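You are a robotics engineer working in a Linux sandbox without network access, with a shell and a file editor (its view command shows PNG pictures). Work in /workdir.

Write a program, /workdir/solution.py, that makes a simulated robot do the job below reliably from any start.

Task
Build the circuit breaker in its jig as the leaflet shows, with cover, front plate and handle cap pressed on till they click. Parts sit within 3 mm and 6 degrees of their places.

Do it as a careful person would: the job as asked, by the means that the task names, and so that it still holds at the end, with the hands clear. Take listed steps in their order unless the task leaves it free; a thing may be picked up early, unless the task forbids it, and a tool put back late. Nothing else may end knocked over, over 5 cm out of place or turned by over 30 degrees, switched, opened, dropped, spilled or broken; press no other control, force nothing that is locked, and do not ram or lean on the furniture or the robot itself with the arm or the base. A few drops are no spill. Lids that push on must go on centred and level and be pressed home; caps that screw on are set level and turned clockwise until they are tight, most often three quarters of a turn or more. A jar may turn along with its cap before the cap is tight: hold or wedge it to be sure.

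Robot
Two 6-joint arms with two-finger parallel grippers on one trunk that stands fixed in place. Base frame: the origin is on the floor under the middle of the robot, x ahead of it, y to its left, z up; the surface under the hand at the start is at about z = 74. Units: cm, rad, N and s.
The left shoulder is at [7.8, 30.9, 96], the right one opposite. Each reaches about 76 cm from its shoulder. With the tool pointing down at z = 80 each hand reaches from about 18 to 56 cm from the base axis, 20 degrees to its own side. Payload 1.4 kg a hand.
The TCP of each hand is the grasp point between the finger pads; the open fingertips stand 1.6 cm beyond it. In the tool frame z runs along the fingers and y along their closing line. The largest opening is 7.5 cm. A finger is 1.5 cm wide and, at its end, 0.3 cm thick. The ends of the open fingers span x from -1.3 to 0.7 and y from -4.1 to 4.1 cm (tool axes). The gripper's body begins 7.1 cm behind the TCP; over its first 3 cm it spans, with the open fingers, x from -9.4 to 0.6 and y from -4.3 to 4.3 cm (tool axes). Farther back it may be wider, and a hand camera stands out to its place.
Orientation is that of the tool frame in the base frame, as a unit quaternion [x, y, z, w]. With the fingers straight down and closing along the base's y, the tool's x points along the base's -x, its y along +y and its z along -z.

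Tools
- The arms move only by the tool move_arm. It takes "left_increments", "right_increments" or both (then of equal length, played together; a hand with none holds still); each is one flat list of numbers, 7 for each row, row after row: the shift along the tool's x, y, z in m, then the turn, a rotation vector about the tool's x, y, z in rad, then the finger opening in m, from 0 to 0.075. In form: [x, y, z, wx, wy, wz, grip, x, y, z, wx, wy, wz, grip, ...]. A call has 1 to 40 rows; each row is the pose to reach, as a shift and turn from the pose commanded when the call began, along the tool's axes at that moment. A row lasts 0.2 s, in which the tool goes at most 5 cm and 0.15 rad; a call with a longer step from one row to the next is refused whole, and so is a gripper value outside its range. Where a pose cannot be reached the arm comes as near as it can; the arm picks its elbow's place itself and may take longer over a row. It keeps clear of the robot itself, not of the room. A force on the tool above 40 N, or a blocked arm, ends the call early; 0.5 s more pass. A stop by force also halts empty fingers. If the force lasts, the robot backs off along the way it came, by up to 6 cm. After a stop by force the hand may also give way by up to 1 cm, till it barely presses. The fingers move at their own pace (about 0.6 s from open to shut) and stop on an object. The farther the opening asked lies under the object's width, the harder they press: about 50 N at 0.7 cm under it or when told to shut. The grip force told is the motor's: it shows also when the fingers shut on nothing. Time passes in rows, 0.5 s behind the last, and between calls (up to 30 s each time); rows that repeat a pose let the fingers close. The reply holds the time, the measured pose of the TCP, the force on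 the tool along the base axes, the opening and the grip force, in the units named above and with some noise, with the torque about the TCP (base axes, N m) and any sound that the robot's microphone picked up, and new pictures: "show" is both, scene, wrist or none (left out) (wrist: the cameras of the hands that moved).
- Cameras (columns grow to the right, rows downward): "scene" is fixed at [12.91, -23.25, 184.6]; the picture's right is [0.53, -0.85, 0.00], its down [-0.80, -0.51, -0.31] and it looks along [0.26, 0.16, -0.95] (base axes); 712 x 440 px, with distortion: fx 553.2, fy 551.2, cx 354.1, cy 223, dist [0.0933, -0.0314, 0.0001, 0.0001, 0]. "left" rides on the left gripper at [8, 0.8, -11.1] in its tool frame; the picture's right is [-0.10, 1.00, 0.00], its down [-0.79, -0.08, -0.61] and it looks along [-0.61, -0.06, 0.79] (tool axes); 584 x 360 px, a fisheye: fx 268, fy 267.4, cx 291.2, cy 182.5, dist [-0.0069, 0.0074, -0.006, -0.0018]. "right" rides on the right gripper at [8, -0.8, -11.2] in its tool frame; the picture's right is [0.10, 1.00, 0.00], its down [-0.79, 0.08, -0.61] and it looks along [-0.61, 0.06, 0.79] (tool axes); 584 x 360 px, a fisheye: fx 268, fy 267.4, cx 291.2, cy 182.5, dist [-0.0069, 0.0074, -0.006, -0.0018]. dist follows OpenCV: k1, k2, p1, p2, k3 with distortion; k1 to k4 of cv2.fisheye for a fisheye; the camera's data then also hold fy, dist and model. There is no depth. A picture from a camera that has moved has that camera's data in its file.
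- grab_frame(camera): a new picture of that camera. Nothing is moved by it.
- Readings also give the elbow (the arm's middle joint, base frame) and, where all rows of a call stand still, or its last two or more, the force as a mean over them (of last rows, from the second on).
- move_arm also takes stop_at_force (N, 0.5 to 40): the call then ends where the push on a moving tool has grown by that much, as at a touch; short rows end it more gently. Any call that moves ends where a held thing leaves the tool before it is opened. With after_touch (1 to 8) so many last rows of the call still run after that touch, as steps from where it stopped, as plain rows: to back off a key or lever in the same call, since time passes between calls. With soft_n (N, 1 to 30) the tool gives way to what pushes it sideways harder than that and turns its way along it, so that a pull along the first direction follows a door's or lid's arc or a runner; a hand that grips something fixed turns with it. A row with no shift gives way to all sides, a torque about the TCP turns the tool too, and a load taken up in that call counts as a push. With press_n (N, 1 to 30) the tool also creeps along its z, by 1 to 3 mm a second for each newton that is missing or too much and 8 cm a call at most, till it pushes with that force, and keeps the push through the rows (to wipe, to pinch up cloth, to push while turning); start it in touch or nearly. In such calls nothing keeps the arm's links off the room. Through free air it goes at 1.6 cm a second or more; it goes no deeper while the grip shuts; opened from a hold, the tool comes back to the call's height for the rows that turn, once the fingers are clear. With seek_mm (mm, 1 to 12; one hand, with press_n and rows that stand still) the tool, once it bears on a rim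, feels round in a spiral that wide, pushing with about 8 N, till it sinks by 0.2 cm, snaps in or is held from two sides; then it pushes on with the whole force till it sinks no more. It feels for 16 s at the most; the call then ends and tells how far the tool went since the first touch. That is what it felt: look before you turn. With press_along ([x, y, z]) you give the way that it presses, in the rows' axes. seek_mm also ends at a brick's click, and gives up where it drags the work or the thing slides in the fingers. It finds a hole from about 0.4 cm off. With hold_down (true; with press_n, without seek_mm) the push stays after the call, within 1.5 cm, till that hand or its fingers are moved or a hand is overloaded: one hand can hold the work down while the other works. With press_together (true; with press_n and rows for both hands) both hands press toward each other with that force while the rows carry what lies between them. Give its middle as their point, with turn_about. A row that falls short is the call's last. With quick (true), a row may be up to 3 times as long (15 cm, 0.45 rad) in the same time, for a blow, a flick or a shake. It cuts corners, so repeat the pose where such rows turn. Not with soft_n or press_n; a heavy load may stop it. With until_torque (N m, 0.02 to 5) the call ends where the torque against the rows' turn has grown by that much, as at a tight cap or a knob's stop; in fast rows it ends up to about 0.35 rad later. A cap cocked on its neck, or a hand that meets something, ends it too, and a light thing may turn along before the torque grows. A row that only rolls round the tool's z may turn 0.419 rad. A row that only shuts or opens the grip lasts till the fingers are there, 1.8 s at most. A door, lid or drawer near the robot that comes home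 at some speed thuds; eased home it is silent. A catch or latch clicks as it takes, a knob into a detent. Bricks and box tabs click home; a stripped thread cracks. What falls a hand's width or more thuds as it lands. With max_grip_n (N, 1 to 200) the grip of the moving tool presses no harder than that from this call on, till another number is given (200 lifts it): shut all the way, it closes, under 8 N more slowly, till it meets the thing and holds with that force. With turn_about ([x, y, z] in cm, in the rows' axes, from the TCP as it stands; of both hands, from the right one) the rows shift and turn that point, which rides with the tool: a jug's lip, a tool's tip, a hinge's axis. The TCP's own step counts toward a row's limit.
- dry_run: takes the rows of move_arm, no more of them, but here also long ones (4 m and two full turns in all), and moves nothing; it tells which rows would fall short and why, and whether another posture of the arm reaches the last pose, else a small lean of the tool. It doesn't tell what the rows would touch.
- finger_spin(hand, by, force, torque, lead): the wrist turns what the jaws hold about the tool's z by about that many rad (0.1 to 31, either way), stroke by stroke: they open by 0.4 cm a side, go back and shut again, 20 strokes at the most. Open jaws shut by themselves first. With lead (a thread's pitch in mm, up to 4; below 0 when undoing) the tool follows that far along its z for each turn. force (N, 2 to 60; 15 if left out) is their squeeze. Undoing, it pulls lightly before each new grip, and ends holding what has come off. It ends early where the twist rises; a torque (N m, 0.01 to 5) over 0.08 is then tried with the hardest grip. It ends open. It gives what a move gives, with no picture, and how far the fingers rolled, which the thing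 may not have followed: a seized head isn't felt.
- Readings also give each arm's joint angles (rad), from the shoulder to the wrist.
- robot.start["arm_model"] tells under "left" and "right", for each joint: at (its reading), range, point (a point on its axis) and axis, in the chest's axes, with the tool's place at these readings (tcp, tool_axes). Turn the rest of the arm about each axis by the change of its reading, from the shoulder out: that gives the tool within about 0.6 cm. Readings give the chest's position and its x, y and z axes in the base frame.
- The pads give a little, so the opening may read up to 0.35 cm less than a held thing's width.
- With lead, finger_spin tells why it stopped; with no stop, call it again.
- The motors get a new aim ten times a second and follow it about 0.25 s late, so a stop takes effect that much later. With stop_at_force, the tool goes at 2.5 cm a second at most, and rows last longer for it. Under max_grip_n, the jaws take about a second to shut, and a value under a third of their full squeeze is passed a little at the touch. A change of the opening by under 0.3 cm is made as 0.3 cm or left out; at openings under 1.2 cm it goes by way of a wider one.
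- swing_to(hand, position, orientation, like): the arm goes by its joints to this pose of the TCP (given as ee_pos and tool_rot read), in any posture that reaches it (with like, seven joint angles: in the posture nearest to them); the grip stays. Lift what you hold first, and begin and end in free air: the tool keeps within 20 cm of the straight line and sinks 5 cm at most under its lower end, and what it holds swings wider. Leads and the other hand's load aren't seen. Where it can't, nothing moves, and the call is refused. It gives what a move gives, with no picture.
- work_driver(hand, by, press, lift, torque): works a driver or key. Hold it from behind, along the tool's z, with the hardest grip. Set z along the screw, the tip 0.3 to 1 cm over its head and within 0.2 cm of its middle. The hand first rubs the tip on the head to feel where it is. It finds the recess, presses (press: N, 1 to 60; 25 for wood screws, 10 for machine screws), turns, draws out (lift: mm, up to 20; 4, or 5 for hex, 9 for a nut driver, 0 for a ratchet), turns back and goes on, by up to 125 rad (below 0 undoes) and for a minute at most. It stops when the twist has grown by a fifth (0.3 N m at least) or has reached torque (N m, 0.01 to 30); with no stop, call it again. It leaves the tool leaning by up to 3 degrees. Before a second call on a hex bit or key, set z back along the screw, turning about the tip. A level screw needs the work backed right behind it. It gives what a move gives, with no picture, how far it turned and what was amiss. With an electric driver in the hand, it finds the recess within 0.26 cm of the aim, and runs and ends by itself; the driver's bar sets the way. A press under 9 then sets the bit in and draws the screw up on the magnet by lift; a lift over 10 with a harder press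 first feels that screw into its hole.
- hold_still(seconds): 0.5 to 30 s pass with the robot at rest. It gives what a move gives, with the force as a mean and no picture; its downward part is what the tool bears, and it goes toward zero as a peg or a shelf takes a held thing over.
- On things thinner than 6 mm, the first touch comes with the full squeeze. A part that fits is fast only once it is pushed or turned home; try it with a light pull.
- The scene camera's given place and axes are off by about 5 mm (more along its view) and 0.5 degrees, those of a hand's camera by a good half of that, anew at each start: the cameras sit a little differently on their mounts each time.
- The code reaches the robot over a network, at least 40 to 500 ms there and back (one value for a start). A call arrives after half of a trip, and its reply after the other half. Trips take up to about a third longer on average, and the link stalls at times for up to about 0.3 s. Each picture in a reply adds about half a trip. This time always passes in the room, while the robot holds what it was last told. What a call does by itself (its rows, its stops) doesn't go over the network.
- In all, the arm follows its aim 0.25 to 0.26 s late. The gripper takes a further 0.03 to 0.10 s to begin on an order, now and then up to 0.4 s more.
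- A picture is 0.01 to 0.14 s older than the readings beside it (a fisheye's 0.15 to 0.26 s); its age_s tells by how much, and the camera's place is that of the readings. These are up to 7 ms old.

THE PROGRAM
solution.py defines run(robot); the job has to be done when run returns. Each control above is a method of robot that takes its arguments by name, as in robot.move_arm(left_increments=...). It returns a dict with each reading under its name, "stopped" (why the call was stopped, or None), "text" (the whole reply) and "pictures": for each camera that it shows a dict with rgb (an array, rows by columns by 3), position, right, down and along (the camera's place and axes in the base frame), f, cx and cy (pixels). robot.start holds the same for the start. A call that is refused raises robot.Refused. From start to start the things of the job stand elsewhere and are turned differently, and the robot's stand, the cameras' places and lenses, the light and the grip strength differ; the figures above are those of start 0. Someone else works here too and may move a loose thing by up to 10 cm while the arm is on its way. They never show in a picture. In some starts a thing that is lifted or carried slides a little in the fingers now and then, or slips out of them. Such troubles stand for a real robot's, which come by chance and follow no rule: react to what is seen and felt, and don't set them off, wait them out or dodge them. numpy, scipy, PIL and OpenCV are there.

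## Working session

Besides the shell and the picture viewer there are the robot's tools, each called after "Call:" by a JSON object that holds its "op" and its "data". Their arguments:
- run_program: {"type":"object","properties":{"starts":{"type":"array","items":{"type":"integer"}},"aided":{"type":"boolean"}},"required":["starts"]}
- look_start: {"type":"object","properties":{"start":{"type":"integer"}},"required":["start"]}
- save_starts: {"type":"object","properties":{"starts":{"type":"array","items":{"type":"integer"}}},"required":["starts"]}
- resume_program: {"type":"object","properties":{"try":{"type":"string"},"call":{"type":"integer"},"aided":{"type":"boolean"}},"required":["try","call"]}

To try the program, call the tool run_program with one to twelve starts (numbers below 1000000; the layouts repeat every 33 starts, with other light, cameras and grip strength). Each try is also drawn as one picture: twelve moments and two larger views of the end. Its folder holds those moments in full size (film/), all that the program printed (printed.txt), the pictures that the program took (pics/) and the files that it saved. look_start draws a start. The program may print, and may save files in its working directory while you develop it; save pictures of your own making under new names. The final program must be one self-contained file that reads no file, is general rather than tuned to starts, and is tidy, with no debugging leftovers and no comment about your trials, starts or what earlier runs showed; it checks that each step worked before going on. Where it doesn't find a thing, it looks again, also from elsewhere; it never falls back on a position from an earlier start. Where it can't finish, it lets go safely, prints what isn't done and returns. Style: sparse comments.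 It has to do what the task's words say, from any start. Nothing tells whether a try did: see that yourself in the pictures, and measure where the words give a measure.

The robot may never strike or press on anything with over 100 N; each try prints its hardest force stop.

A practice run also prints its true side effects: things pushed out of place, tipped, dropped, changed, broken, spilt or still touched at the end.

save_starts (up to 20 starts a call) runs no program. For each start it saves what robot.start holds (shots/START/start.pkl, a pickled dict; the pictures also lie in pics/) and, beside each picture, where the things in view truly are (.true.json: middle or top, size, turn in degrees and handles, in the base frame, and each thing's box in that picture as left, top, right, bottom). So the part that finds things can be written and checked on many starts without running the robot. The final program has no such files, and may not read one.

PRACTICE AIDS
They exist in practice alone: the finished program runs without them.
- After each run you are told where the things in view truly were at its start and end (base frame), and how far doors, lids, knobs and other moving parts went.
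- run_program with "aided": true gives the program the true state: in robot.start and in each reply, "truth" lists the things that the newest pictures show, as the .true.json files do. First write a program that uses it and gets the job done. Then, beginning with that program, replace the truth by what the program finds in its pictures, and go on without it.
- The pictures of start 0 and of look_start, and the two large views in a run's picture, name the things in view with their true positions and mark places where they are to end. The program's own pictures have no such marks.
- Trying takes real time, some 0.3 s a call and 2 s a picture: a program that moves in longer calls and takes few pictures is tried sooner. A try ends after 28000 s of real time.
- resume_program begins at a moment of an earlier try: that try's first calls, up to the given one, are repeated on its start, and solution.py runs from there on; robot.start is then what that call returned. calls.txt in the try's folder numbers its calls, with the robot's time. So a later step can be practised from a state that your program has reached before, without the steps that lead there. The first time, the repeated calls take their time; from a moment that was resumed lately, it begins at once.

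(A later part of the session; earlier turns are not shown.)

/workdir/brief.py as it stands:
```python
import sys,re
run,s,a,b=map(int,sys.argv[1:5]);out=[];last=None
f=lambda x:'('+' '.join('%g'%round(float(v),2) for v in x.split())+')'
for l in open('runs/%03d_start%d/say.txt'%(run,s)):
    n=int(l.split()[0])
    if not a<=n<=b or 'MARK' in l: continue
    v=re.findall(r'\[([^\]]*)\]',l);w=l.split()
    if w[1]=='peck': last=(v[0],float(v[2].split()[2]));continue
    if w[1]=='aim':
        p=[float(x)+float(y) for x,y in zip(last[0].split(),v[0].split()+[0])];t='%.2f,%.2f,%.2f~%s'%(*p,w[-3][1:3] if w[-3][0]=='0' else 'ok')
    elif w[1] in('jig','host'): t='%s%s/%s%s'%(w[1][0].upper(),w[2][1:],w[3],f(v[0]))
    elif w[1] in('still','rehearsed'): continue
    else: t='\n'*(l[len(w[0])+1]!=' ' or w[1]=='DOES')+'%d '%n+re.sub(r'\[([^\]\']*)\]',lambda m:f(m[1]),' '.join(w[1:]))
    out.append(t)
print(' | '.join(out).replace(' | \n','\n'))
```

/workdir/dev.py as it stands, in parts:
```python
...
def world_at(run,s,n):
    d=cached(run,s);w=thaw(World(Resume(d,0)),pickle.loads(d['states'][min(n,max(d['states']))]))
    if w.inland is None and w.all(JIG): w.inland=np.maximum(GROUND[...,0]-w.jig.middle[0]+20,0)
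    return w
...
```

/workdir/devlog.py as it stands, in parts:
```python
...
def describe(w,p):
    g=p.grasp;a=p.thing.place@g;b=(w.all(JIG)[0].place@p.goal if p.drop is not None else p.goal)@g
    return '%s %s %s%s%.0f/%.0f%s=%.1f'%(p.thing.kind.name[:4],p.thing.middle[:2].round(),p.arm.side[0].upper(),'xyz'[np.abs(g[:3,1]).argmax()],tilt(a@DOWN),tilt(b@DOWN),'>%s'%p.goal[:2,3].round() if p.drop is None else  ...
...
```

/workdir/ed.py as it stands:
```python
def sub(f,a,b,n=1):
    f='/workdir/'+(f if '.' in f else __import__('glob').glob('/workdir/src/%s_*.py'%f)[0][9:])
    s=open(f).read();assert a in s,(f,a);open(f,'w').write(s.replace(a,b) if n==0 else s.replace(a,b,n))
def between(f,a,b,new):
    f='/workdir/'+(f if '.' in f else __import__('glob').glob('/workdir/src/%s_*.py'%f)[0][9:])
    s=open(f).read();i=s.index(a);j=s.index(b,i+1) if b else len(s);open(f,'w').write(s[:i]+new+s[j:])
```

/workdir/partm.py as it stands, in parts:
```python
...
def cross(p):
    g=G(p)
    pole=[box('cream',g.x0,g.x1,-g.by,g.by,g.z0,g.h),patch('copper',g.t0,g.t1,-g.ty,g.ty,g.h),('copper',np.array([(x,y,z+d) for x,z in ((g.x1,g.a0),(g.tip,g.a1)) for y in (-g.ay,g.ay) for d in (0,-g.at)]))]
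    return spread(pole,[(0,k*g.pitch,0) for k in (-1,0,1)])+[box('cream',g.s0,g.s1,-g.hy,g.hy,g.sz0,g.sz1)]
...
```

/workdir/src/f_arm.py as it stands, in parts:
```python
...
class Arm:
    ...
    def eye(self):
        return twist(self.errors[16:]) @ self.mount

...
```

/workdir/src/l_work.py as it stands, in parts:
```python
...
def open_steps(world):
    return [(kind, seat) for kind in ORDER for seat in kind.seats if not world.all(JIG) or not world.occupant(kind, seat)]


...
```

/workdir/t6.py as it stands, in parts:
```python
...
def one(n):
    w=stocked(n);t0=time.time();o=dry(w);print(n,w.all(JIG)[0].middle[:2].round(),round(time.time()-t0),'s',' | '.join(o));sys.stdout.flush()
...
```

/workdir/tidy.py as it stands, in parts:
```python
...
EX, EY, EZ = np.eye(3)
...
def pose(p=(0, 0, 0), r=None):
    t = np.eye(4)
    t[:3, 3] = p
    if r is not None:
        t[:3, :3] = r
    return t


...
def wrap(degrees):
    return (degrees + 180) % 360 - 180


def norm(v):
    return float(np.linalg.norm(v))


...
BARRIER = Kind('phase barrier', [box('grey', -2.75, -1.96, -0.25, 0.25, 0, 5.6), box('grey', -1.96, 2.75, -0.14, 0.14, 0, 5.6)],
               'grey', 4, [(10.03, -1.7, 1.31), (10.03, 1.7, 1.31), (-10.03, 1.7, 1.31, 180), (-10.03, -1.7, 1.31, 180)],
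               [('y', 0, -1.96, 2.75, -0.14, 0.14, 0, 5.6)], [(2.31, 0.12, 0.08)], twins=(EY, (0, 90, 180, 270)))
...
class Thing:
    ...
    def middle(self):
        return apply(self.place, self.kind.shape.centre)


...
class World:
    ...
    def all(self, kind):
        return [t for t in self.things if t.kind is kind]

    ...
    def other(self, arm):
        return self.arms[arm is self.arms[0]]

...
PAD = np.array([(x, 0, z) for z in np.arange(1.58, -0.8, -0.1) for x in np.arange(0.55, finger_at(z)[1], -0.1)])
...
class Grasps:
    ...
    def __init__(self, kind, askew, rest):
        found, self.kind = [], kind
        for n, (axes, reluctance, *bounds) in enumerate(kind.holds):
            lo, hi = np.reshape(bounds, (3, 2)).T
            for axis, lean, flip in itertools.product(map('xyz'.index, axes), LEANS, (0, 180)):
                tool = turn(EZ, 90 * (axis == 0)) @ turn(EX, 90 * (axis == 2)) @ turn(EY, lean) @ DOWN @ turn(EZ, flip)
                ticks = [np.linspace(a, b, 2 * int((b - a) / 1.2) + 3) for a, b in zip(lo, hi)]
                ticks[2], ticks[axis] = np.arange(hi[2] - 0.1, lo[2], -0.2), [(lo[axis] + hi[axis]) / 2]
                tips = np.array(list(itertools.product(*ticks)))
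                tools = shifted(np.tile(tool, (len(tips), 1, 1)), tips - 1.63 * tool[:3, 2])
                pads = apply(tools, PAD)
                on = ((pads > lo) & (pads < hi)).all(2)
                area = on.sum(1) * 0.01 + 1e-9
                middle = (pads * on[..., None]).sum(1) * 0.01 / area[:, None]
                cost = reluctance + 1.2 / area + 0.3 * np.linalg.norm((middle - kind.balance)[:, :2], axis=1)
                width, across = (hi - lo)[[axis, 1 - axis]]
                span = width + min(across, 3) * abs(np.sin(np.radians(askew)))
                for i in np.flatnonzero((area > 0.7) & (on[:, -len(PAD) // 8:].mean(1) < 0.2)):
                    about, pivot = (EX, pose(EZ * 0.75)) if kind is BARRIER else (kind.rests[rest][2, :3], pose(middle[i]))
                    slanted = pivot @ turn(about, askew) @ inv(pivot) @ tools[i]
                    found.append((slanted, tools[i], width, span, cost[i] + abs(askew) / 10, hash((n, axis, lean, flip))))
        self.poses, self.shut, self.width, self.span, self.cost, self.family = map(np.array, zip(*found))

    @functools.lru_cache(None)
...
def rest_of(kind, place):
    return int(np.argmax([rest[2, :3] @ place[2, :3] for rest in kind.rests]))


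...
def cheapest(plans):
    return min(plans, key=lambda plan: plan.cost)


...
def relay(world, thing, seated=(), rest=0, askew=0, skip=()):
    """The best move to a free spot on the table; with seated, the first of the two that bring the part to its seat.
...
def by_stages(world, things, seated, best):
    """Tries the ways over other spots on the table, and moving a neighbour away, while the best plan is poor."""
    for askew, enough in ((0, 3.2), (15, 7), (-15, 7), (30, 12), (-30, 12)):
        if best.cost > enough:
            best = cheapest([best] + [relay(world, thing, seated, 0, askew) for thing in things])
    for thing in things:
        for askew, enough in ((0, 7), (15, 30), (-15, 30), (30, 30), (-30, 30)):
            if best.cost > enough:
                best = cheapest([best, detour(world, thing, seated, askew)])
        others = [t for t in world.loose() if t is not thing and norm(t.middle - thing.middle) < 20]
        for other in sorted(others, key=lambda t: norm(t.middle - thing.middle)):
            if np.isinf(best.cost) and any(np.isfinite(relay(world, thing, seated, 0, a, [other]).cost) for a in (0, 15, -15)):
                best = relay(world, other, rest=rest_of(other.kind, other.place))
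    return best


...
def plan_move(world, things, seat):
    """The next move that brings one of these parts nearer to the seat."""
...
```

```bash
cd /workdir && grep -n "TROUBLE\|DOES NOT" runs/028_start{113,114,115,116,118,119,120,121,122,123,131}/say.txt | sed 's/runs.028_start//;s/.say.txt:[0-9]*:/ /' | cut -c1-100
```

```text
115 281 TROUBLE the contact crossbar slipped out of the fingers
115 551 TROUBLE the phase barrier slipped out of the fingers
116 67 TROUBLE the fixed contact sits badly in the fingers
116 103 TROUBLE the fixed contact sits badly in the fingers
116 360 TROUBLE something stands next to the alarm switch
118 132 TROUBLE the splitter pack slipped out of the fingers
119 135 TROUBLE the fixed contact slipped out of the fingers
119 159 TROUBLE the fixed contact slipped out of the fingers
119 314 TROUBLE the trip unit slipped out of the fingers
119 471 TROUBLE the cover does not go in
119 485 TROUBLE the cover slipped out of the fingers
120 73 TROUBLE the fixed contact slipped out of the fingers
120 99 TROUBLE the fixed contact slipped out of the fingers
120 296 TROUBLE the trip unit slipped out of the fingers
120 464 TROUBLE the spot for the shunt release is not free
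120 571 TROUBLE the phase barrier slipped out of the fingers
120 740 TROUBLE the phase barrier does not go in
120 751 TROUBLE the phase barrier sits badly in the fingers
121 208 TROUBLE the splitter pack slipped out of the fingers
121 295 TROUBLE the trip unit slipped out of the fingers
121 536 TROUBLE the cover does not go in
122 218 TROUBLE the trip unit slipped out of the fingers
122 442 TROUBLE something stands next to the handle cap
122 464 TROUBLE something stands next to the handle cap
122 524 TROUBLE the phase barrier sits badly in the fingers
122 531 TROUBLE the phase barrier sits badly in the fingers
122 626 TROUBLE the right hand does not get where it should
122 635 TROUBLE the right hand does not get where it should
123 93 TROUBLE something stands next to the fixed contact
123 114 TROUBLE something stands next to the fixed contact
123 237 TROUBLE the splitter pack slipped out of the fingers
123 253 TROUBLE the splitter pack is not in its place
131 66 TROUBLE the fixed contact sits badly in the fingers
131 87 TROUBLE the fixed contact sits badly in the fingers
131 109 TROUBLE the fixed contact sits badly in the fingers
131 165 TROUBLE the fixed contact sits badly in the fingers
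131 269 TROUBLE the fixed contact sits badly in the fingers
131 494 TROUBLE the spot for the toggle mechanism is not free
131 860 TROUBLE the phase barrier does not go in
```

```bash
cd /workdir && grep -n "wrap(" src/*.py dev.py t6.py | head; python3 brief.py 28 119 395 530 | cut -c1-1500; echo; python3 brief.py 28 121 455 600 | cut -c1-1800
```

```text
src/a_base.py:93:def wrap(degrees):
396 sight 0.74+0.76 (0.04 -0.04 0.09) -0.2 | 396 sight 0.54+0.68 (0.12 -0.06 -0.05) -0.2 | 396 examine toggle mechanism (11.99 9.74)
396 toggle mechanism (-0.28 0 1.31) togg (37 13) Ry20/20=1.9 | 401 sight 0.70+0.70 (0.14 -0.27 0) -0.1 | 401 solved (-0.01 0.02 0) (-0.02 0.01 0) | 402 at (-0.1 0.06 -0.02) (-0.41 -0.2 0.07) (-0.2 0.6 1.3) | 403 grip 2.93 of 2.96 | 404 held 0.60 (-0.12 -0.01 0) (-0.03 -0.03 -0) bias 0.16 | J.67/528(0.07 -0.16 -0.05) | J.71/534(0.03 -0.08 -0.38) | 411 side 0.62 (-0.1 -0 0.06) (0 -0.15 0) | 0.12,0.12,0.02~.9 | 416 end (0.19 -0.04 -0.03) | J.68/507(0.02 -0.02 0.04) | 420 sits 0.79 253 | 420 off (0.05 -0.01 0.01) (0.72 -1.26 -0.19) misfit 2.4 | J.68/510(0.02 -0.02 0.04)
420 cover (0 0 2.77) cove (39 -22) Ry10/10=1.7 | 424 sight 1.13+0.84 (-0.14 -0.12 0.2) -1.2 | 424 solved (-0.01 -0.01 0.01) (-0.01 -0 0) | 425 at (-0.05 -0.07 0.11) (0.08 -0.2 -0) (-0.4 -0.2 0.6) | 426 grip 3.34 of 3.36 | 427 held 0.79 (0 -0.02 -0.05) (0.12 0.02 -0.05) bias 0.16 | J.72/102(0.04 -0.05 -0.03) | -0.06,0.06,0.92~.0 | J.79/208(-0.04 0.06 -0.15) | 0.01,0.02,0.92~.0 | 0.01,0.01,0.94~.0 | 0.04,-0.02,0.92~.0 | J.80/215(-0.04 -0.04 -0.15) | 0.20,0.10,2.17~.0 | 0.06,-0.05,2.18~.0 | 0.08,-0.03,2.19~.0 | J.69/174(-0.1 -0.14 -0.11) | 0.09,0.00,1.12~.0 | 0.03,0.06,2.14~.0 | 0.12,0.02,2.11~.0 | J.58/172(0.01 -0.08 -0.08) | 0.20,-0.03,2.04~.0 | -0.15,-0.01,2.16~.0 | -0.02,0.04,2.14~.0 | J.68/186(-0.04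 -0.11 -0.11) | 0.06,-0.06,2.06~.0 | 0.11,0.03,2.03~.0 | -0.13,0.03,2.08~.0 | J.63/191(0.01 -0.06 -0.1) | 0.02,-0.05,1.81~.0 | 0.07,0.15,2.07~.0 | -0.07,-0.12,2.03~.0 | J.58/173(0.04 -0.04 -0.1) | -0.06,0.13,2.09~.0 | -0.10,-0.06,2.12~.0 | 0.00,0.12,2.10~.0 | J.72/188(0.02 -0.07 -0.09) | -0.26,-0.32,2.15~.0 | 0.08,-0.10,2.04~.0
471 TROUBLE the cover does not go in | 475 down (-0.09 -0.01 0.02) (1.3 2.3 4.9)
478 cover (0 0 2.77) cove (45 -26) Rx0/0=1.6 | 481 sight 1.21+0.84 (-0.04 -0.08 0.18) -0.2 | 481 solved (-0.01 0 0.01) (-0 0.01 0) | 482 at (-0.03 -0.08 -0.02) (-0 -0.32 0.12) (0.4 -0.2 0.5) | 483 grip 3.57 of 3.56 | 484 held 0.78 (-0.07 -0.05 -0.05) (-0.11 0.03 -0.11) bias 0.18 | 485 HEARD None stopped in row 6 (right hand): the held thing left the tool; the commanded pose is now the measured one
485 TROUBLE the cover slipped out of the fingers | 492 looked; missing () | 502 astray cover 2.04 (44.34 -26.02 76.56) (0 0 1) | 1.52 (44.34 -26.16 76.56) (0 0 1) | 1.49 (44.35 -26.08 76.07) (0 -0.01 -1) | 1.49 (44.35 -26.08 76.07) (-0 0.01 -1) | 0.60 (43.06 -26.76 78.19) (0.01 0.4 0.92) | 0.27 (44.79 -24.66 78.73) (0.47 0.02 0.88) | 2.18 (44.42 -26.18 76.56) (0 0 1) |
502 cover (0 0 2.77) cove (44 -26) Rx10/10=1.7 | 505 sight 1.25+0.85 (-0.03 -0.05 0.18) -0.1 | 505 solved (0 0 0.01) (0 0.01 0) | 506 at (0.01 0.01 -0.04) (-0.01 0.27 0.17) (0.9 0.2 1) | 507 grip 3.57 of 3.56 | 508 held 0.81 (-0.05 -0.05 -0.04) (-0.07 -0.08 -0.12) bias 0.19 | J.61/440(0.06 -0.09 -0) | 0.09,0.15,-0.03~.9 | 516 HEARD snap None | 516 pressed 20 (1 2.4 20) True | 517 end (0.06 0.13 -0.11) | 522 sight 1.14+0.87 (0.03 -0.25 -0.24) -0.3 | 522 solved (-0.01 0.01 0.01) (-0 0.01 0) | 522 examine alarm switch (9 6.37)
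522 alarm switch (0 3.42 5.17) alar (46 -39) Rx10/10d0.2=1.7 | 525 sight 1.15+0.89 (0.04 0.11 -0.09) -0.2 | 525 solved (0 0 -0) (0 -0.02 0) | 526 at (-0.07 0.03 0.07) (0.02 0.04 0.01) (0.1 -0.2 1.3) | 527 grip 2.89 of 3.00 | 528 held 0.65 (-0.06 -0.02 -0.01) (-0.01 0.04 0.02) bias -0.05

455 sight 0.81+0.70 (0.27 0.04 -0) 0.2 | 455 solved (0 -0 0) (-0 -0.01 0) | 456 at (-0.15 -0.05 -0.04) (0.29 -0.26 -0) (-0.2 0.3 0.7) | 457 grip 2.91 of 2.96 | 458 held 0.63 (0 -0.03 -0.02) (-0.13 0.04 0.47) bias 0.13 | J.58/442(0.02 -0.14 -0.06) | J.73/532(-0.08 -0.19 -0.05) | 465 side 0.59 (0.07 -0 0.06) (0 0.31 0) | 0.02,-0.03,0.03~.9 | 470 end (0.04 -0.17 -0.03) | 472 WEDGED 3.36 3.5100000000000002 | J.62/434(-0.01 -0.01 0.04) | 475 sits 0.75 263 | 475 off (-0.01 -0.07 0.09) (0.89 -1.58 -0.06) misfit 3.7 | J.62/429(-0.01 -0.01 0.04)
475 cover (0 0 2.77) cove (45 -22) Rx10/10=2.0 | 479 sight 1.24+0.83 (-0.09 -0.05 0.2) -0.2 | 479 solved (0 -0 0) (0 -0 0) | 480 at (0 0.1 0.02) (-0.24 -0.31 -0.01) (0.5 0.3 1.6) | 481 grip 3.57 of 3.56 | 482 held 0.83 (0.01 -0.01 -0.02) (0.31 -0.14 0.3) bias 0.20 | J.61/362(0.03 0.03 -0.04) | 0.10,-0.06,1.77~.0 | J.61/403(0.01 -0 -0.01) | 0.11,0.06,0.92~.0 | 0.13,-0.05,1.11~.0 | 0.01,0.01,1.89~.0 | J.62/395(0.03 0.01 0.05) | 0.04,-0.04,1.10~.0 | 0.14,0.00,1.77~.0 | 0.02,-0.02,1.73~.0 | J.59/396(0.04 0.02 0.02) | 0.11,-0.22,1.75~.0 | 0.06,-0.09,0.77~.0 | 0.01,-0.08,0.58~.0 | J.57/447(0 -0.01 -0.03) | -0.07,-0.14,1.77~.0 | -0.01,0.08,1.84~.0 | -0.04,-0.14,1.82~.0 | J.71/478(0.02 0.11 0.05) | 0.07,-0.20,1.74~.0 | 0.03,-0.06,0.70~.0 | -0.02,-0.05,1.76~.0 | J.56/393(0 -0.01 -0.03) | 0.03,-0.10,0.59~.0 | 0.03,-0.16,1.16~.0 | 0.09,-0.16,1.10~.0 | J.59/420(0.01 0.04 -0.01) | 0.01,-0.14,0.57~.0 | 0.07,-0.15,0.63~.0 | 0.09,-0.19,1.71~.0 | J.66/417(0.02 0.03 0.04)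 | 0.11,0.01,1.79~.0 | 0.03,-0.14,1.79~.0
536 TROUBLE the cover does not go in | 542 down (0.19 0.09 0.05) (2.7 1.5 2.9)
545 cover (0 0 2.77) cove (51 -23) Rx0/0=2.4 | 548 sight 1.25+0.83 (0.07 -0.04 0.17) 0.2 | 548 solved (-0.01 -0.01 -0) (-0.02 0 0) | 549 at (-0.13 -0.2 -0.28) (0.64 -0.07 -0.26) (-0.1 0.2 -0.2) | 550 at (0.07 0.03 0.08) (0.39 -0.12 -0.03) (-2.2 -0.5 0.7) | 551 grip 3.54 of 3.56 | 552 held 0.78 (-0.07 -0 -0.02) (-0.31 -0.05 0.09) bias 0.16 | J.60/296(0.04 -0.02 0.02) | 0.01,-0.02,-0.03~.9 | 561 HEARD snap None | 561 pressed 20 (2.9 0.4 19.7) True | 562 end (-0.14 0.05 -0.1) | 567 sight 1.24+0.78 (0.19 -0.3 -0.21) -0.2 | 567 solved (-0.01 0 -0.01) (-0.02 -0 0) | 567 examine alarm switch (6.32 8.94)
567 alarm switch (0 3.42 5.17) alar (62 -23) Rx30/30d0.2=3.2 | 571 sight 1.27+0.83 (-0.08 0.11 -0.07) 0.1 | 571 solved (-0.01 -0 0.01) (-0 -0.01 0) | 572 at (0.16 0.12 -0.02) (-0.13 0.09 0.02) (-2.1 -0.9 1.4) | 573 grip 2.91 of 3.00 | 574 held 0.57 (-0.09 -0.01 -0.04) (0.01 -0.07 -0.01) bias -0.05 | J.92/606(0.01 -0.07 -0) | H.93/584(-0 0 0) | 0.05,-0.04,0.31~.9 | 579 end (0.07 -0.11 0.3) | J.90/626(-0.03 0 0.11) | H.91/595(-0 -0 0) | 583 sits 0.75 58 | 583 off (0.04 -0.05 -0.02) (5.93 0.19 0.55) misfit 18.3 | J.84/851(-0.08 0.11 0.12) | H.87/670(0 0 0) | 585 sits 0.83 85 | 585 off (0.04 0.03 -0.05) (4.44 1.58 1.42) misfit 20.2 | J.83/654(0.1 -0.04 0.02) | H.88/525(0 0 0) | 587 sits 0.83 79 | 587 off (0.05 0.01 -0.04) (2.17 1.6 1.27) misfit 9.8 | 589 sight 0.88+0.88 (0.32 -0.31 -0.08) -0.9 | 589 solved (-0.03 -0 -0) (-0.02 0.01 0) | 589 examine shunt release (7.04 8.45)
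589 shunt release (0 -3.42 5.17) shun (44 -32) Rx0/0d0.1=1.6 | 592 sight 0.79+0.86 (-0.1 0.16 -0.18) 0.7 | 592 solved (-0 -0 0) (-0.01 -0 0) | 593 at (0.01 0 0.06) (0.1 -0.14 -0.21) (-0.5 0.3 1.6) | 594 grip 2.91 of 3.00 | 595 held 0.68 (-0.04 -0.02 -0.02) (-0 -0.07 -0.01) bias -0.11 | J.82/795(0.01 -0.06 0.02) | H.89/583(0 -0 0)
```

```bash
cd /workdir && (time python3 t6.py 13 32 23 9) 2>&1 | cut -c1-700 | tee /tmp/before.txt; python3 brief.py 28 117 0 2000 | grep -n "TROUBLE\|^[0-9]* trip" | cut -c1-260
```

```text
13 [55. -6.] 125 s fixe Ry40/40d0.2=6.5 Lx0/0>fi=9.0 Ry40/40d0.2=7.4 Ly35/35>fi=7.6 Ry35/35d0.1=5.3 | spli Ry35/35=2.7 Ly45/45d1.1=7.6 it cannot be taken hold of where it lies NONE@[79. 17.]/47 | trip Ry10/10d0.0=1.2 Ry35/35>tr=5.8 Ry20/20d1.1=3.4 Ly60/60>~tr=8.4 Ry10/10d1.0=2.6 | cont Ry40/40=5.9 | togg Ly0/0>to=3.6 Ry20/20d0.0=1.9 | cove Rx20/20=3.7 | alar Rx20/20d0.3=4.9 | shun Rx20/20d0.2=2.1 | fron Rx0/0>fr=5.0 Rx20/20=3.2 | hand Ry45/31>ha=6.4 Rx20/20=3.4 | phas Ly45/45>ph=8.7 Ry40/40=3.7 Ly45/45>ph=10.3 Ry45/45=5.4 Ly20/20=2.0 Ly30/30=5.0
23 [40. -9.] 30 s fixe Lx0/0>fi=3.2 Rx10/10=1.6 Ly10/10>fi=3.1 Rx10/10=1.4 Lx0/0>fi=3.2 Rx0/0=1.6 | spli Ry0/0=0.6 Lx20/20d0.3=2.7 Rx20/20d0.4=3.3 | trip Ry10/10d0.0=0.8 Ry0/0d1.0=2.5 Ry0/0d1.0=2.6 | cont Rx10/10=1.9 | togg Ry20/20d0.0=1.3 | cove Ry0/0=1.2 | alar Ry0/0>al=2.8 Rx0/0d0.1=1.3 | shun Rx0/0d0.1=1.5 | fron Rx0/0=1.2 | hand Lx20/20=2.5 | phas Ry40/40=3.7 Ly35/35=3.1 Ly0/0=0.6 Ly10/10=0.7
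9 [45. -5.] 34 s fixe Lx0/0>fi=3.6 Rx20/20=2.1 Ly20/20>fi=4.7 Rx20/20=2.6 Rx40/40>fi=5.5 Rx10/10=1.8 | spli Ry20/20=1.3 Lx10/10d0.3=3.0 Ly0/0>sp=3.8 Rx10/10d0.1=2.4 | trip Ry0/0=0.7 Ry10/10d1.0=2.6 Rx0/0=2.7 | cont Rx0/0=2.2 | togg Ly0/0>to=2.8 Ry20/20=1.3 | cove Ry10/10=1.7 | alar Ry0/0>al=3.2 Rx10/10d0.2=1.8 | shun Rx35/35>sh=3.7 Rx0/0d0.3=1.4 | fron Rx0/0=1.8 | hand Ly40/36>ha=3.8 Rx10/10=1.1 | phas Ly40/40=5.3 Ly40/40=3.5 Ly0/0=0.6 Ly10/10=0.7
32 [55. -3.] 203 s fixe Rx0/0>fi=9.5 Ry45/45d0.2=8.0 Ly45/45d0.2=9.0 Ly0/0>fi=8.3 Ry40/40d0.2=6.8 | spli Ry40/40=3.5 Ly40/40d1.1=7.0 Ly20/20>sp=7.3 Ry35/35d1.0=5.7 | trip Ry20/20=1.3 Ry30/30d0.7=4.1 Rx45/45>~tr=8.6 Rx10/10=3.1 | cont Lx30/30=5.2 | togg Ly10/10>to=3.9 Ry30/30=2.3 | cove Rx0/0>co=6.6 Ry30/30=4.8 | alar Ry10/10>al=6.2 Lx30/30d0.3=4.4 | shun Ry20/20>sh=5.5 Rx30/30d0.3=3.9 | fron Rx35/35=7.7 | hand Ly45/31>ha=7.1 Ry30/30=4.5 | phas Ly40/40>ph=9.9 Ry45/45=6.0 Ly45/45>ph=12.5 Ry45/45=8.3 Ly20/20=1.3 Ly20/20=7.1

real	3m24.192s
user	6m6.341s
sys	0m3.344s
3:48 TROUBLE the fixed contact slipped out of the fingers | 55 looked; missing () | J.79/974(0.07 -0.21 -0.04) | 57 sits 0.37 80 | J.75/1205(0.17 -0.12 -0.05) | 59 sits 0.32 61 | J.73/948(-0 0.12 -0.08) | 61 sits 0.27 82 | J.66/998(-0.16 -0.1 -0.14) | 64 sits 
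4:64 TROUBLE the fixed contact is not in its place | 71 looked; missing () | 81 astray fixed contact 1.64 (53.91 -19.21 74.52) (0.58 0 -0.82) | -0.02 (54.98 -20.71 76.46) (-0.16 0.32 -0.93) | -0.05 (51.7 -19.91 75.8) (-0.12 -0.59 -0.8) | 0.12 (54.5 -20.91 75.6
14:209 TROUBLE the fixed contact slipped out of the fingers | 216 looked; missing () | 226 astray fixed contact 1.53 (41.84 -38.73 76.76) (-1 0 0) | 0.04 (43.64 -38.72 75.01) (0 -1 -0) | -0.09 (43.69 -38.76 76.16) (-0.48 -0.84 -0.23) | -0.91 (40.04 -38.4 79.85
21:353 trip unit (52 -29.25 74) trip (49 -30) Ry0/0>(52 -29)=2.1 | 356 sight 0.69+0.84 (-0.08 -0.24 -0.15) -0.9 | 356 solved (-0.01 0 0) (-0.02 0.01 0) | 357 at (0 0.08 0.1) (-0.23 -0.15 -0.11) (0.2 0.5 0.5) | 358 grip 2.89 of 3.02 | 359 held 0.79 (0.06 0.05 -
22:366 trip unit (-5.46 0 1.31) trip (52 -29) Ry0/0=0.7 | 369 sight 0.72+0.79 (0.17 -0.1 -0.31) -0.4 | 369 solved (-0 -0 0) (0 -0.01 0) | 370 at (0.08 0.02 0.02) (-0.33 -0.07 -0.01) (0.4 0.2 0.8) | 371 grip 2.93 of 3.02 | 372 held 0.80 (-0.05 0.03 -0.03) (0.04
23:383 trip unit (52.5 -21.25 74) trip (62 -11) Ry30/30>(52 -21)=4.4 | 386 sight 0.40+0.87 (0.01 -0.17 -0.09) 0.2 | 386 solved (0 0 -0) (-0 0 0) | 387 at (-0.08 -0.05 -0.21) (0.19 -0.44 0.25) (0.8 0.4 1.2) | 388 grip 2.89 of 3.02 | 389 held 0.71 (0.04 0.03 -0.
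24:397 trip unit (-5.46 3.4 1.31) trip (53 -21) Ry0/0d1.0=2.4 | 400 sight 0.71+0.79 (-0.1 0.05 -0.34) -0.1 | 400 solved (-0 -0 0) (-0.01 0.01 0) | 401 at (0.03 -0.07 -0.04) (0.27 0.07 -0.17) (-0.4 0.1 0.8) | 402 grip 2.89 of 3.02 | 403 held 0.81 (0 0.04 -0.05)
25:412 trip unit (52.5 -21.25 74) trip (61 -1) Ry35/35>(52 -21)=4.9 | 415 sight 0.24+0.84 (-0.04 -0.09 -0.08) -0.4 | 415 solved (0 0.01 0) (-0 0.01 0) | 416 at (-0.08 -0.06 -0.09) (0.01 -0.03 -0.08) (0.3 0.3 1) | 417 grip 2.93 of 3.02 | 418 held 0.47 (0.09 0.0
26:421 TROUBLE the trip unit slipped out of the fingers | 428 looked; missing () | 438 astray trip unit 1.47 (52.55 -25.94 76.45) (-1 0 0) | 0.88 (52.52 -25.34 76.43) (-0.97 0.02 -0.24) | 0.98 (52.77 -25.61 76.45) (-1 0 0) | 0.42 (52.17 -25.31 75.92) (1 -0.05 
27:438 trip unit (52.5 -21.25 74.61) trip (53 -26) Ry40/36>(52 -21)=4.4 | 441 sight 0.65+0.70 (-0.19 0.07 -0.25) -0.1 | 442 at (-0.22 -0.41 0.23) (0.58 0.07 0.45) (-2.7 2.1 0.5) | 443 at (-0.01 0.04 -0.03) (-0.01 0.07 0.23) (-1.7 0.3 2.3) | 444 grip 2.89 of 3.
28:452 trip unit (-5.46 -3.4 1.31) trip (53 -21) Ry0/0d1.0=2.3 | 456 sight 0.74+0.83 (0.1 -0.7 -0.32) -0.3 | 456 solved (-0.01 0 0) (-0.01 0.02 0) | 457 at (0.07 -0.12 -0.18) (0.25 -0.16 0.21) (-0.3 0 0.4) | 458 grip 2.89 of 3.02 | 459 held 0.79 (-0.04 0.04 -0
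29:460 TROUBLE the trip unit slipped out of the fingers | 467 looked; missing () | 477 astray trip unit 1.61 (47.16 -20.74 75.51) (0 -1 0) | 1.29 (47.5 -20.76 75.23) (0.02 -0.97 -0.22) | 1.23 (47.32 -20.8 75.51) (0 1 0) | 0.96 (46.33 -20.88 76.42) (0.18 -0.98 
30:477 trip unit (42.03 -45.52 75.51) trip (47 -21) Rz0/0>(42 -46)=8.5 | 480 sight 1.01+0.61 (-0.03 0.03 -0.35) 0.6 | 481 at (0.02 -0.1 -0.09) (0.1 -0.07 0.04) (-1.2 1.1 1.4) | 482 grip 0.00 of 4.25
31:483 TROUBLE the fingers missed the trip unit | 489 looked; missing () | 506 astray trip unit 1.36 (46.17 -21.42 75.51) (0 -1 0) | 0.44 (46.16 -21.48 76.46) (0.39 -0.92 -0.04) | -0.44 (46.34 -24.02 78.3) (-0.23 -0.97 0) | -1.19 (46.38 -25.34 80.07) (-0.14 -0
32:506 trip unit (50.36 -43.92 75.51) trip (46 -21) Rx0/0>(50 -44)=9.3 | 510 sight 0.88+0.51 (-0.08 -0.05 -0.11) 0.2 | 511 at (0.1 0.05 0.04) (0.08 -0.19 -0.02) (-0.4 0.7 1.2) | 512 grip 0.00 of 2.98
33:513 TROUBLE the fingers missed the trip unit | 519 stray trip unit 0.57 177 (45.4 -22.52 75.68) (0.12 -0.99 0.05) | 519 looked; missing () | 534 astray trip unit -0.08 (43.65 -18.08 79.52) (0.03 0.44 -0.9) | 0.34 (45.4 -23.28 76.8) (0.21 -0.98 -0.05) | -0.1
34:534 trip unit (42.06 -42.49 75.52) trip (45 -23) Rx1/5>(42 -42)=10.1 | 538 sight 0.71+0.64 (0.03 -0.03 -0.26) 0.1 | 539 at (0.02 -0.03 -0.03) (0.04 -0.08 -0.05) (0.4 0.9 0.3) | 540 grip 0.00 of 2.98
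35:541 TROUBLE the fingers missed the trip unit | 547 looked; missing ['alarm switch'] | 557 astray trip unit 1.56 (44.64 -23.43 75.51) (0 -1 0) | 1.23 (44.72 -23.45 75.51) (0 1 0) | -0.62 (44.56 -26.06 78.48) (-0.24 -0.97 0.02) | -0.93 (44.54 -26.76 79.31) (-
36:557 trip unit (53.83 -36.44 75.51) trip (45 -23) Rx10/10>(54 -36)=9.3 | 560 sight 0.84+0.69 (-0.11 -0.04 -0.01) -0.0 | 561 at (-0.01 -0.02 0.04) (-0.04 0.07 0.17) (0.2 0.1 1.4) | 562 grip 0.00 of 2.98
37:563 TROUBLE the fingers missed the trip unit | 569 looked; missing ['alarm switch'] | 584 astray trip unit 1.29 (43.56 -23.86 75.51) (0 -1 0) | 0.34 (43.59 -24.8 76.78) (0.05 -1 0.03) | 0.36 (42.34 -24.81 77.1) (-0.12 -0.99 0.05) | 0.42 (43.11 -24.72 76.53)
38:584 trip unit (42.58 -43.44 75.51) trip (44 -24) Rx10/10>(43 -43)=9.3 | 588 sight 1.07+0.52 (-0.24 -0.1 0.1) -1.7 | 589 at (0.08 -0.05 0.01) (-0.02 0.11 -0.01) (-1.5 -0.1 -0.3) | 590 grip 0.00 of 2.98
39:591 TROUBLE the fingers missed the trip unit | 597 looked; missing ['alarm switch'] | 607 astray trip unit 1.60 (42.24 -24.42 75.51) (0 -1 0) | 1.18 (42.31 -24.49 75.51) (0 1 0) | 1.03 (42.39 -24.69 75.69) (-0.01 0.99 -0.17) | 1.16 (41.7 -24.41 75.92) (-0.0
40:607 trip unit (42.58 -44.55 75.51) trip (42 -24) Rz10/10>(43 -45)=9.3 | 610 sight 1.35+0.43 (-0.21 -0.16 0.11) -2.0 | 611 at (0.07 0.02 0.05) (-0 -0.06 -0.11) (0.2 -0.2 0.4) | 612 grip 0.00 of 4.25
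41:613 TROUBLE the fingers missed the trip unit | 619 looked; missing ['alarm switch'] | 634 astray trip unit 1.34 (41.2 -25.12 75.51) (0 -1 0) | 0.34 (41.2 -26.09 76.83) (0.02 -1 0.02) | -0.57 (41.04 -27.82 78.54) (-0.25 -0.97 0.03) | 0.22 (40.3 -25.45 77.23)
42:634 trip unit (42.66 -43.99 75.51) trip (41 -25) Rx20/20>(43 -44)=9.5 | 638 sight 0.66+0.81 (-0.12 -0.04 0.06) 0.4 | 639 at (0.06 0.08 -0.01) (-0.07 -0.06 0.04) (1.7 0.3 0.7) | 640 grip 3.04 of 2.98 | 641 held 0.12 (0 -0 0) (0 0 0) bias -0.19 | 645 down (-0
43:648 trip unit (40.5 -44 74.37) trip (40 -44) Rx40/36>(41 -44)=5.9 | 651 sight 0.46+0.71 (-0.17 0.13 -0) -20.2 | 652 at (-0.55 -0.43 -0.63) (1.26 -0.66 -0.03) (-8.9 4.3 18.5) | 653 at (-0.53 -0.08 -0.6) (1.03 -0.76 0.07) (-15 7.5 28)
44:653 TROUBLE the fingers do not get down round the trip unit
```

```bash
cd /workdir && cat > e1.py <<'E'
from ed import *
sub('j',"""                span = width + min(across, 3) * abs(np.sin(np.radians(askew)))
                for i in np.flatnonzero((area > 0.7) & (on[:, -len(PAD) // 8:].mean(1) < 0.2)):
                    about, pivot = (EX, pose(EZ * 0.75)) if kind is BARRIER else (kind.rests[rest][2, :3], pose(middle[i]))
""","""                span = width + min(across, 3) * abs(np.sin(np.radians(askew)))
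                about = EX if kind is BARRIER else kind.rests[rest][2, :3]
                aside = np.cross(about, np.eye(3)[axis]) * width / 2 * np.tan(np.radians(askew))
                least = np.minimum(*[((pads + s > lo) & (pads + s < hi)).all(2).sum(1) for s in (aside, -aside)]) * 0.01
                for i in np.flatnonzero((area > 0.7) & (least > 0.55) & (on[:, -len(PAD) // 8:].mean(1) < 0.2)):
                    pivot = pose(EZ * 0.75 if kind is BARRIER else middle[i])
""")
sub('j',"""            if np.isinf(best.cost) and any(np.isfinite(relay(world, thing, seated, 0, a, [other]).cost) for a in (0, 15, -15)):
                best = relay(world, other, rest=rest_of(other.kind, other.place))
""","""            if best.cost > (30 if norm(other.middle - thing.middle) > other.kind.shape.radius + 5 else 7):
                freed = min(relay(world, thing, seated, 0, askew, [other]).cost for askew in (0, 15, -15))
                if freed + 2 < best.cost:
                    away = relay(world, other, rest=rest_of(other.kind, other.place))
                    away.cost = freed + 1 + away.cost / 2
                    best = cheapest([best, away])
""")
sub('a',"""def wrap(degrees):
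    return (degrees + 180) % 360 - 180


""","")
E
python3 e1.py; grep -n "wrap(" *.py | grep -v "solution\|tidy" | cut -d: -f1 | sort -u | tr '\n' ' '; grep -n "^def \|^class " dev.py | cut -c1-140; sed -n 1,20p dev.py
```

```text
e1.py t17.py t2.py 5:def load(run): return pickle.load(open(glob.glob(f'/workdir/runs/{run:03d}_*/log.pkl')[0],'rb'))
6:def pic(l): return list(l['pictures'].values())[0]
7:def start(i): return pickle.load(open(f'/workdir/shots/{i}/start.pkl','rb'))
8:def save(name,im): cv2.imwrite(f'/workdir/v/{name}.png',np.clip(im,0,255).astype(np.uint8)[...,::-1])
9:def grid(ims,n):
13:def overlay(view,things,ks=None,c=None,w=160,size=460,gamma=.75,text='',reach=2):
28:def plot(series,w=320,h=240,title='',line=True):
41:def runlog(run,s=None):
50:class Replay:
60:def truth(s):
66:def surveyed(f,fn=None):
73:class Resume(Replay):
75:def at(run,s,n):
80:def cached(run,s): return runlog(run,s)
81:def state(run,s,n):
88:def drawn(w,view,things,c=None,width=200,size=460,text=''):
91:def commands(run,s):
104:def pecks(run,s):
114:def world_at(run,s,n):
118:def sidepic(run,s,n,width=150,size=460):
123:def raw(run,s,a,b):
129:def pmap(f,xs):
133:def crop(v,p,half=75,size=300,text=''):
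import pickle,sys,os,glob,json,time
for f in sorted(glob.glob('/workdir/src/*.py')): exec(compile(open(f).read(),f,'exec'))
exec(compile(open('/workdir/devlog.py').read(),'devlog.py','exec'));LOUD=True
np.set_printoptions(precision=2,suppress=True,linewidth=170)
def load(run): return pickle.load(open(glob.glob(f'/workdir/runs/{run:03d}_*/log.pkl')[0],'rb'))
def pic(l): return list(l['pictures'].values())[0]
def start(i): return pickle.load(open(f'/workdir/shots/{i}/start.pkl','rb'))
def save(name,im): cv2.imwrite(f'/workdir/v/{name}.png',np.clip(im,0,255).astype(np.uint8)[...,::-1])
def grid(ims,n):
    ims=list(ims)
    while len(ims)%n: ims.append(np.zeros_like(ims[0]))
    return np.vstack([np.hstack(ims[k:k+n]) for k in range(0,len(ims),n)])
def overlay(view,things,ks=None,c=None,w=160,size=460,gamma=.75,text='',reach=2):
    ks=range(len(things)) if ks is None else ks
    if c is None: c=view.pixels(apply(things[ks[0]][1],things[ks[0]][0].centre))[0]
    s=size/w;o=np.array(c)-w/2
    M=np.array([[s,0,-o[0]*s],[0,s,-o[1]*s]])
    im=cv2.warpAffine(view.rgb,M,(size,size),flags=cv2.INTER_CUBIC)
    im=np.ascontiguousarray((np.clip(im/255,0,1)**gamma*255).astype(np.uint8))
    for k in ks:
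```

```bash
cd /workdir && sed -n 73,135p dev.py | cut -c1-200; cat py
```

```text
class Resume(Replay):
    def __init__(s,d,n): Replay.__init__(s,d);s.n=n
def at(run,s,n):
    """world as of the last mark at or before call n, with a replaying robot"""
    d=runlog(run,s);m=max(k for k in d['marks'] if k<=n);r=Resume(d,m);w=thaw(World(r),d['marks'][m][1]);return w,r,d['marks'][m][0]

@functools.lru_cache(3)
def cached(run,s): return runlog(run,s)
def state(run,s,n):
    """world after call n was worked on, and the last picture up to then"""
    d=cached(run,s);w=thaw(World(Resume(d,0)),pickle.loads(d['states'][min(n,max(d['states']))]))
    m=max(i for i in range(n) if d['log'][i][0]=='grab_frame');v=thaw(World(Resume(d,m)),pickle.loads(d['states'][m]))
    side=d['log'][m][1]['camera'];view=[a for a in v.arms if a.side==side][0].picture()
    arm=[a for a in w.arms if a.side==side][0];view.arm=arm;view.held=arm.held if view.held else None;o=w.other(arm);view.beside=[(hand(round(o.opening,1)),o.tool)]
    return w,view
def drawn(w,view,things,c=None,width=200,size=460,text=''):
    sh=w.scene(view,things);mine=[(t.kind.shape,view.tool@shifted(t.local,-t.bias) if isinstance(t,Held) else t.place) for t in things]
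    return overlay(view,mine+sh,range(len(things)),c,width,size,text=text)
def commands(run,s):
    """per move: (n, side, joint commands of the rows, q before, q after, force)"""
    d=cached(run,s);st=d['start'];out=[];C={h:Chain(st,h) for h in('left','right')}
    rd=lambda r,h:pose(r[h+'_ee_pos'],Rotation.from_quat(r[h+'_tool_rot']).as_matrix())
    T={h:rd(st,h) for h in C};Q={h:C[h].inverse(T[h]) for h in C}
    for n,(name,kw,r) in enumerate(d['log']):
        if name!='move_arm': continue
        h='left' if 'left_increments' in kw else 'right';R=np.reshape(kw[h+'_increments'],(-1,7))
        P=np.array([T[h]]+[T[h]@pose(x[:3]*100,rot(x[3:6])) for x in R]);q=C[h].inverse(rd(r,h))
        out.append((n+1,h,C[h].inverse(P),Q[h],q,np.array(r[h+'_wrist_force'])));Q[h]=q
        T[h]=rd(r,h) if r['stopped'] or 'out of reach' in r['text'] else P[-1]
    return out
import re
def pecks(run,s):
    """(n, kind, seat, off(6), z commanded, force, last of its round)"""
    out=[];L=open('/workdir/runs/%03d_start%d/say.txt'%(run,s)).read().split('\n');K={k.name:k for k in ORDER}
    for i,l in enumerate(L):
        m=re.match(r'\d+ ([a-z ]+) \[([^\]]*)\] \w+ \[',l)
        if m and m[1] in K: kind=K[m[1]];p=np.array(m[2].split(),float);seat=min(kind.seats,key=lambda t:norm(t[:3,3]-p))
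        if ' peck ' in l:
            v=[np.array(x.split(),float) for x in re.findall(r'\[([^\]]*)\]',l)]
            out.append((int(l.split()[0]),kind,seat,np.r_[v[1],np.radians(v[2])],float(re.search(r'\] (-?[\d.]+) \[',l)[1]),v[3],' peck ' not in L[i+1]))
    return out
def world_at(run,s,n):
    d=cached(run,s);w=thaw(World(Resume(d,0)),pickle.loads(d['states'][min(n,max(d['states']))]))
    if w.inland is None and w.all(JIG): w.inland=np.maximum(GROUND[...,0]-w.jig.middle[0]+20,0)
    return w
def sidepic(run,s,n,width=150,size=460):
    w,v=state(run,s,n);a=w.other(v.arm)
    if a.held: sh=[(BARRIER.shape,a.tool@a.held.place)]
    else: sh=[(BARRIER.shape,w.things[-1].place)];w.things.pop()
    return overlay(v,sh+w.scene(v),[0],None,width,size,text='%d:%d'%(s,n))
def raw(run,s,a,b):
    d=cached(run,s)
    for n,h,Q,q0,q,f in commands(run,s):
        if a<=n<=b:
            r=d['log'][n-1][2];C=Chain(d['start'],h);t=r['text']
            print(n,h[0],len(Q)-1,'q',q,'room %.2f'%C.room(Q).min(),'miss',(C.forward(q)-C.forward(Q[-1]))[:3,3],'F',f,r[h+'_opening'],r['stopped'] or '',t[t.find('out of reach')-30:][:150] if 'out of
def pmap(f,xs):
    from concurrent.futures import ProcessPoolExecutor
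    with ProcessPoolExecutor(2,mp_context=multiprocessing.get_context('spawn'),max_tasks_per_child=1) as p: return list(p.map(f,xs))
def crop(v,p,half=75,size=300,text=''):
    c=v.pixels(np.array(p,float)[None])[0]
    im=cv2.getRectSubPix(v.rgb.astype(np.float32),(2*half,2*half),(float(c[0]),float(c[1])))
#!/bin/bash
cd /workdir; export OMP_NUM_THREADS=1 OPENBLAS_NUM_THREADS=1; cat > q_tmp$$.py; (echo "from dev import *"; cat q_tmp$$.py) > q_$$.py; rm q_tmp$$.py; python q_$$.py "$@"; mv q_$$.py /tmp/last_q.py
```

```bash
cd /workdir && ./py <<'E' 2>&1 | cut -c1-300 &
import dev;dev.LOUD=False
for n in (477,506,534,557,584,648):
    w=world_at(28,117,n);t0=time.time()
    for a in w.arms: a.held=None
    kind,seat=open_steps(w)[0]
    things=[t for t in w.all(kind) if t.host is not w.jig]
    p=plan_move(w,things,seat)
    print(n,describe(w,p),type(p.grasps).__name__,'span',p.span,p.width,round(time.time()-t0))
E
sleep 1; cd /workdir; python3 -c "
import t6
t6.one(32)" | cut -c1-700; wait
```

```text
477 cove [ 39. -23.] Ry0/0>[ 56. -41.]=7.5 Grasps span 3.36 3.36 37
506 cove [ 39. -23.] Rx0/0>[ 56. -41.]=7.5 Grasps span 3.56 3.56 11
534 cove [ 39. -23.] Ry0/0>[ 50. -45.]=7.1 Grasps span 3.36 3.36 8
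557 cove [ 36. -23.] Rx0/0>[ 51. -45.]=7.5 Grasps span 3.56 3.56 9
584 cove [ 36. -23.] Ry0/0>[ 54. -45.]=7.5 Grasps span 3.36 3.36 9
648 trip [ 40. -44.] Rx40/36>[ 41. -44.]=5.6 Grasps span 2.9800000000000004 2.9800000000000004 1
32 [55. -3.] 227 s fixe Rx0/0>fi=9.5 Ry45/45d0.2=8.0 Ly45/45d0.2=9.0 Ly0/0>fi=8.3 Ry40/40d0.2=6.8 | spli Ry40/40=3.5 Ly40/40d1.1=7.0 Ly20/20>sp=7.3 Ry35/35d1.0=5.7 | trip Ry20/20=1.3 Ry30/30d0.7=4.1 Rx45/45>~tr=8.6 Rx10/10=3.1 | cont Lx30/30=5.2 | togg Ly10/10>to=3.9 Ry30/30=2.3 | cove Rx0/0>co=6.6 Ry30/30=4.8 | alar Ry10/10>al=6.2 Lx30/30d0.3=4.4 | shun Ry20/20>sh=5.5 Rx30/30d0.3=3.9 | fron Rx35/35=7.7 | hand Ly45/31>ha=7.1 Ry30/30=4.5 | phas Ly40/40>ph=9.9 Ry45/45=6.0 Ly45/45>ph=12.5 Ry45/45=8.3 Ly20/20=1.3 Ly20/20=7.1
```

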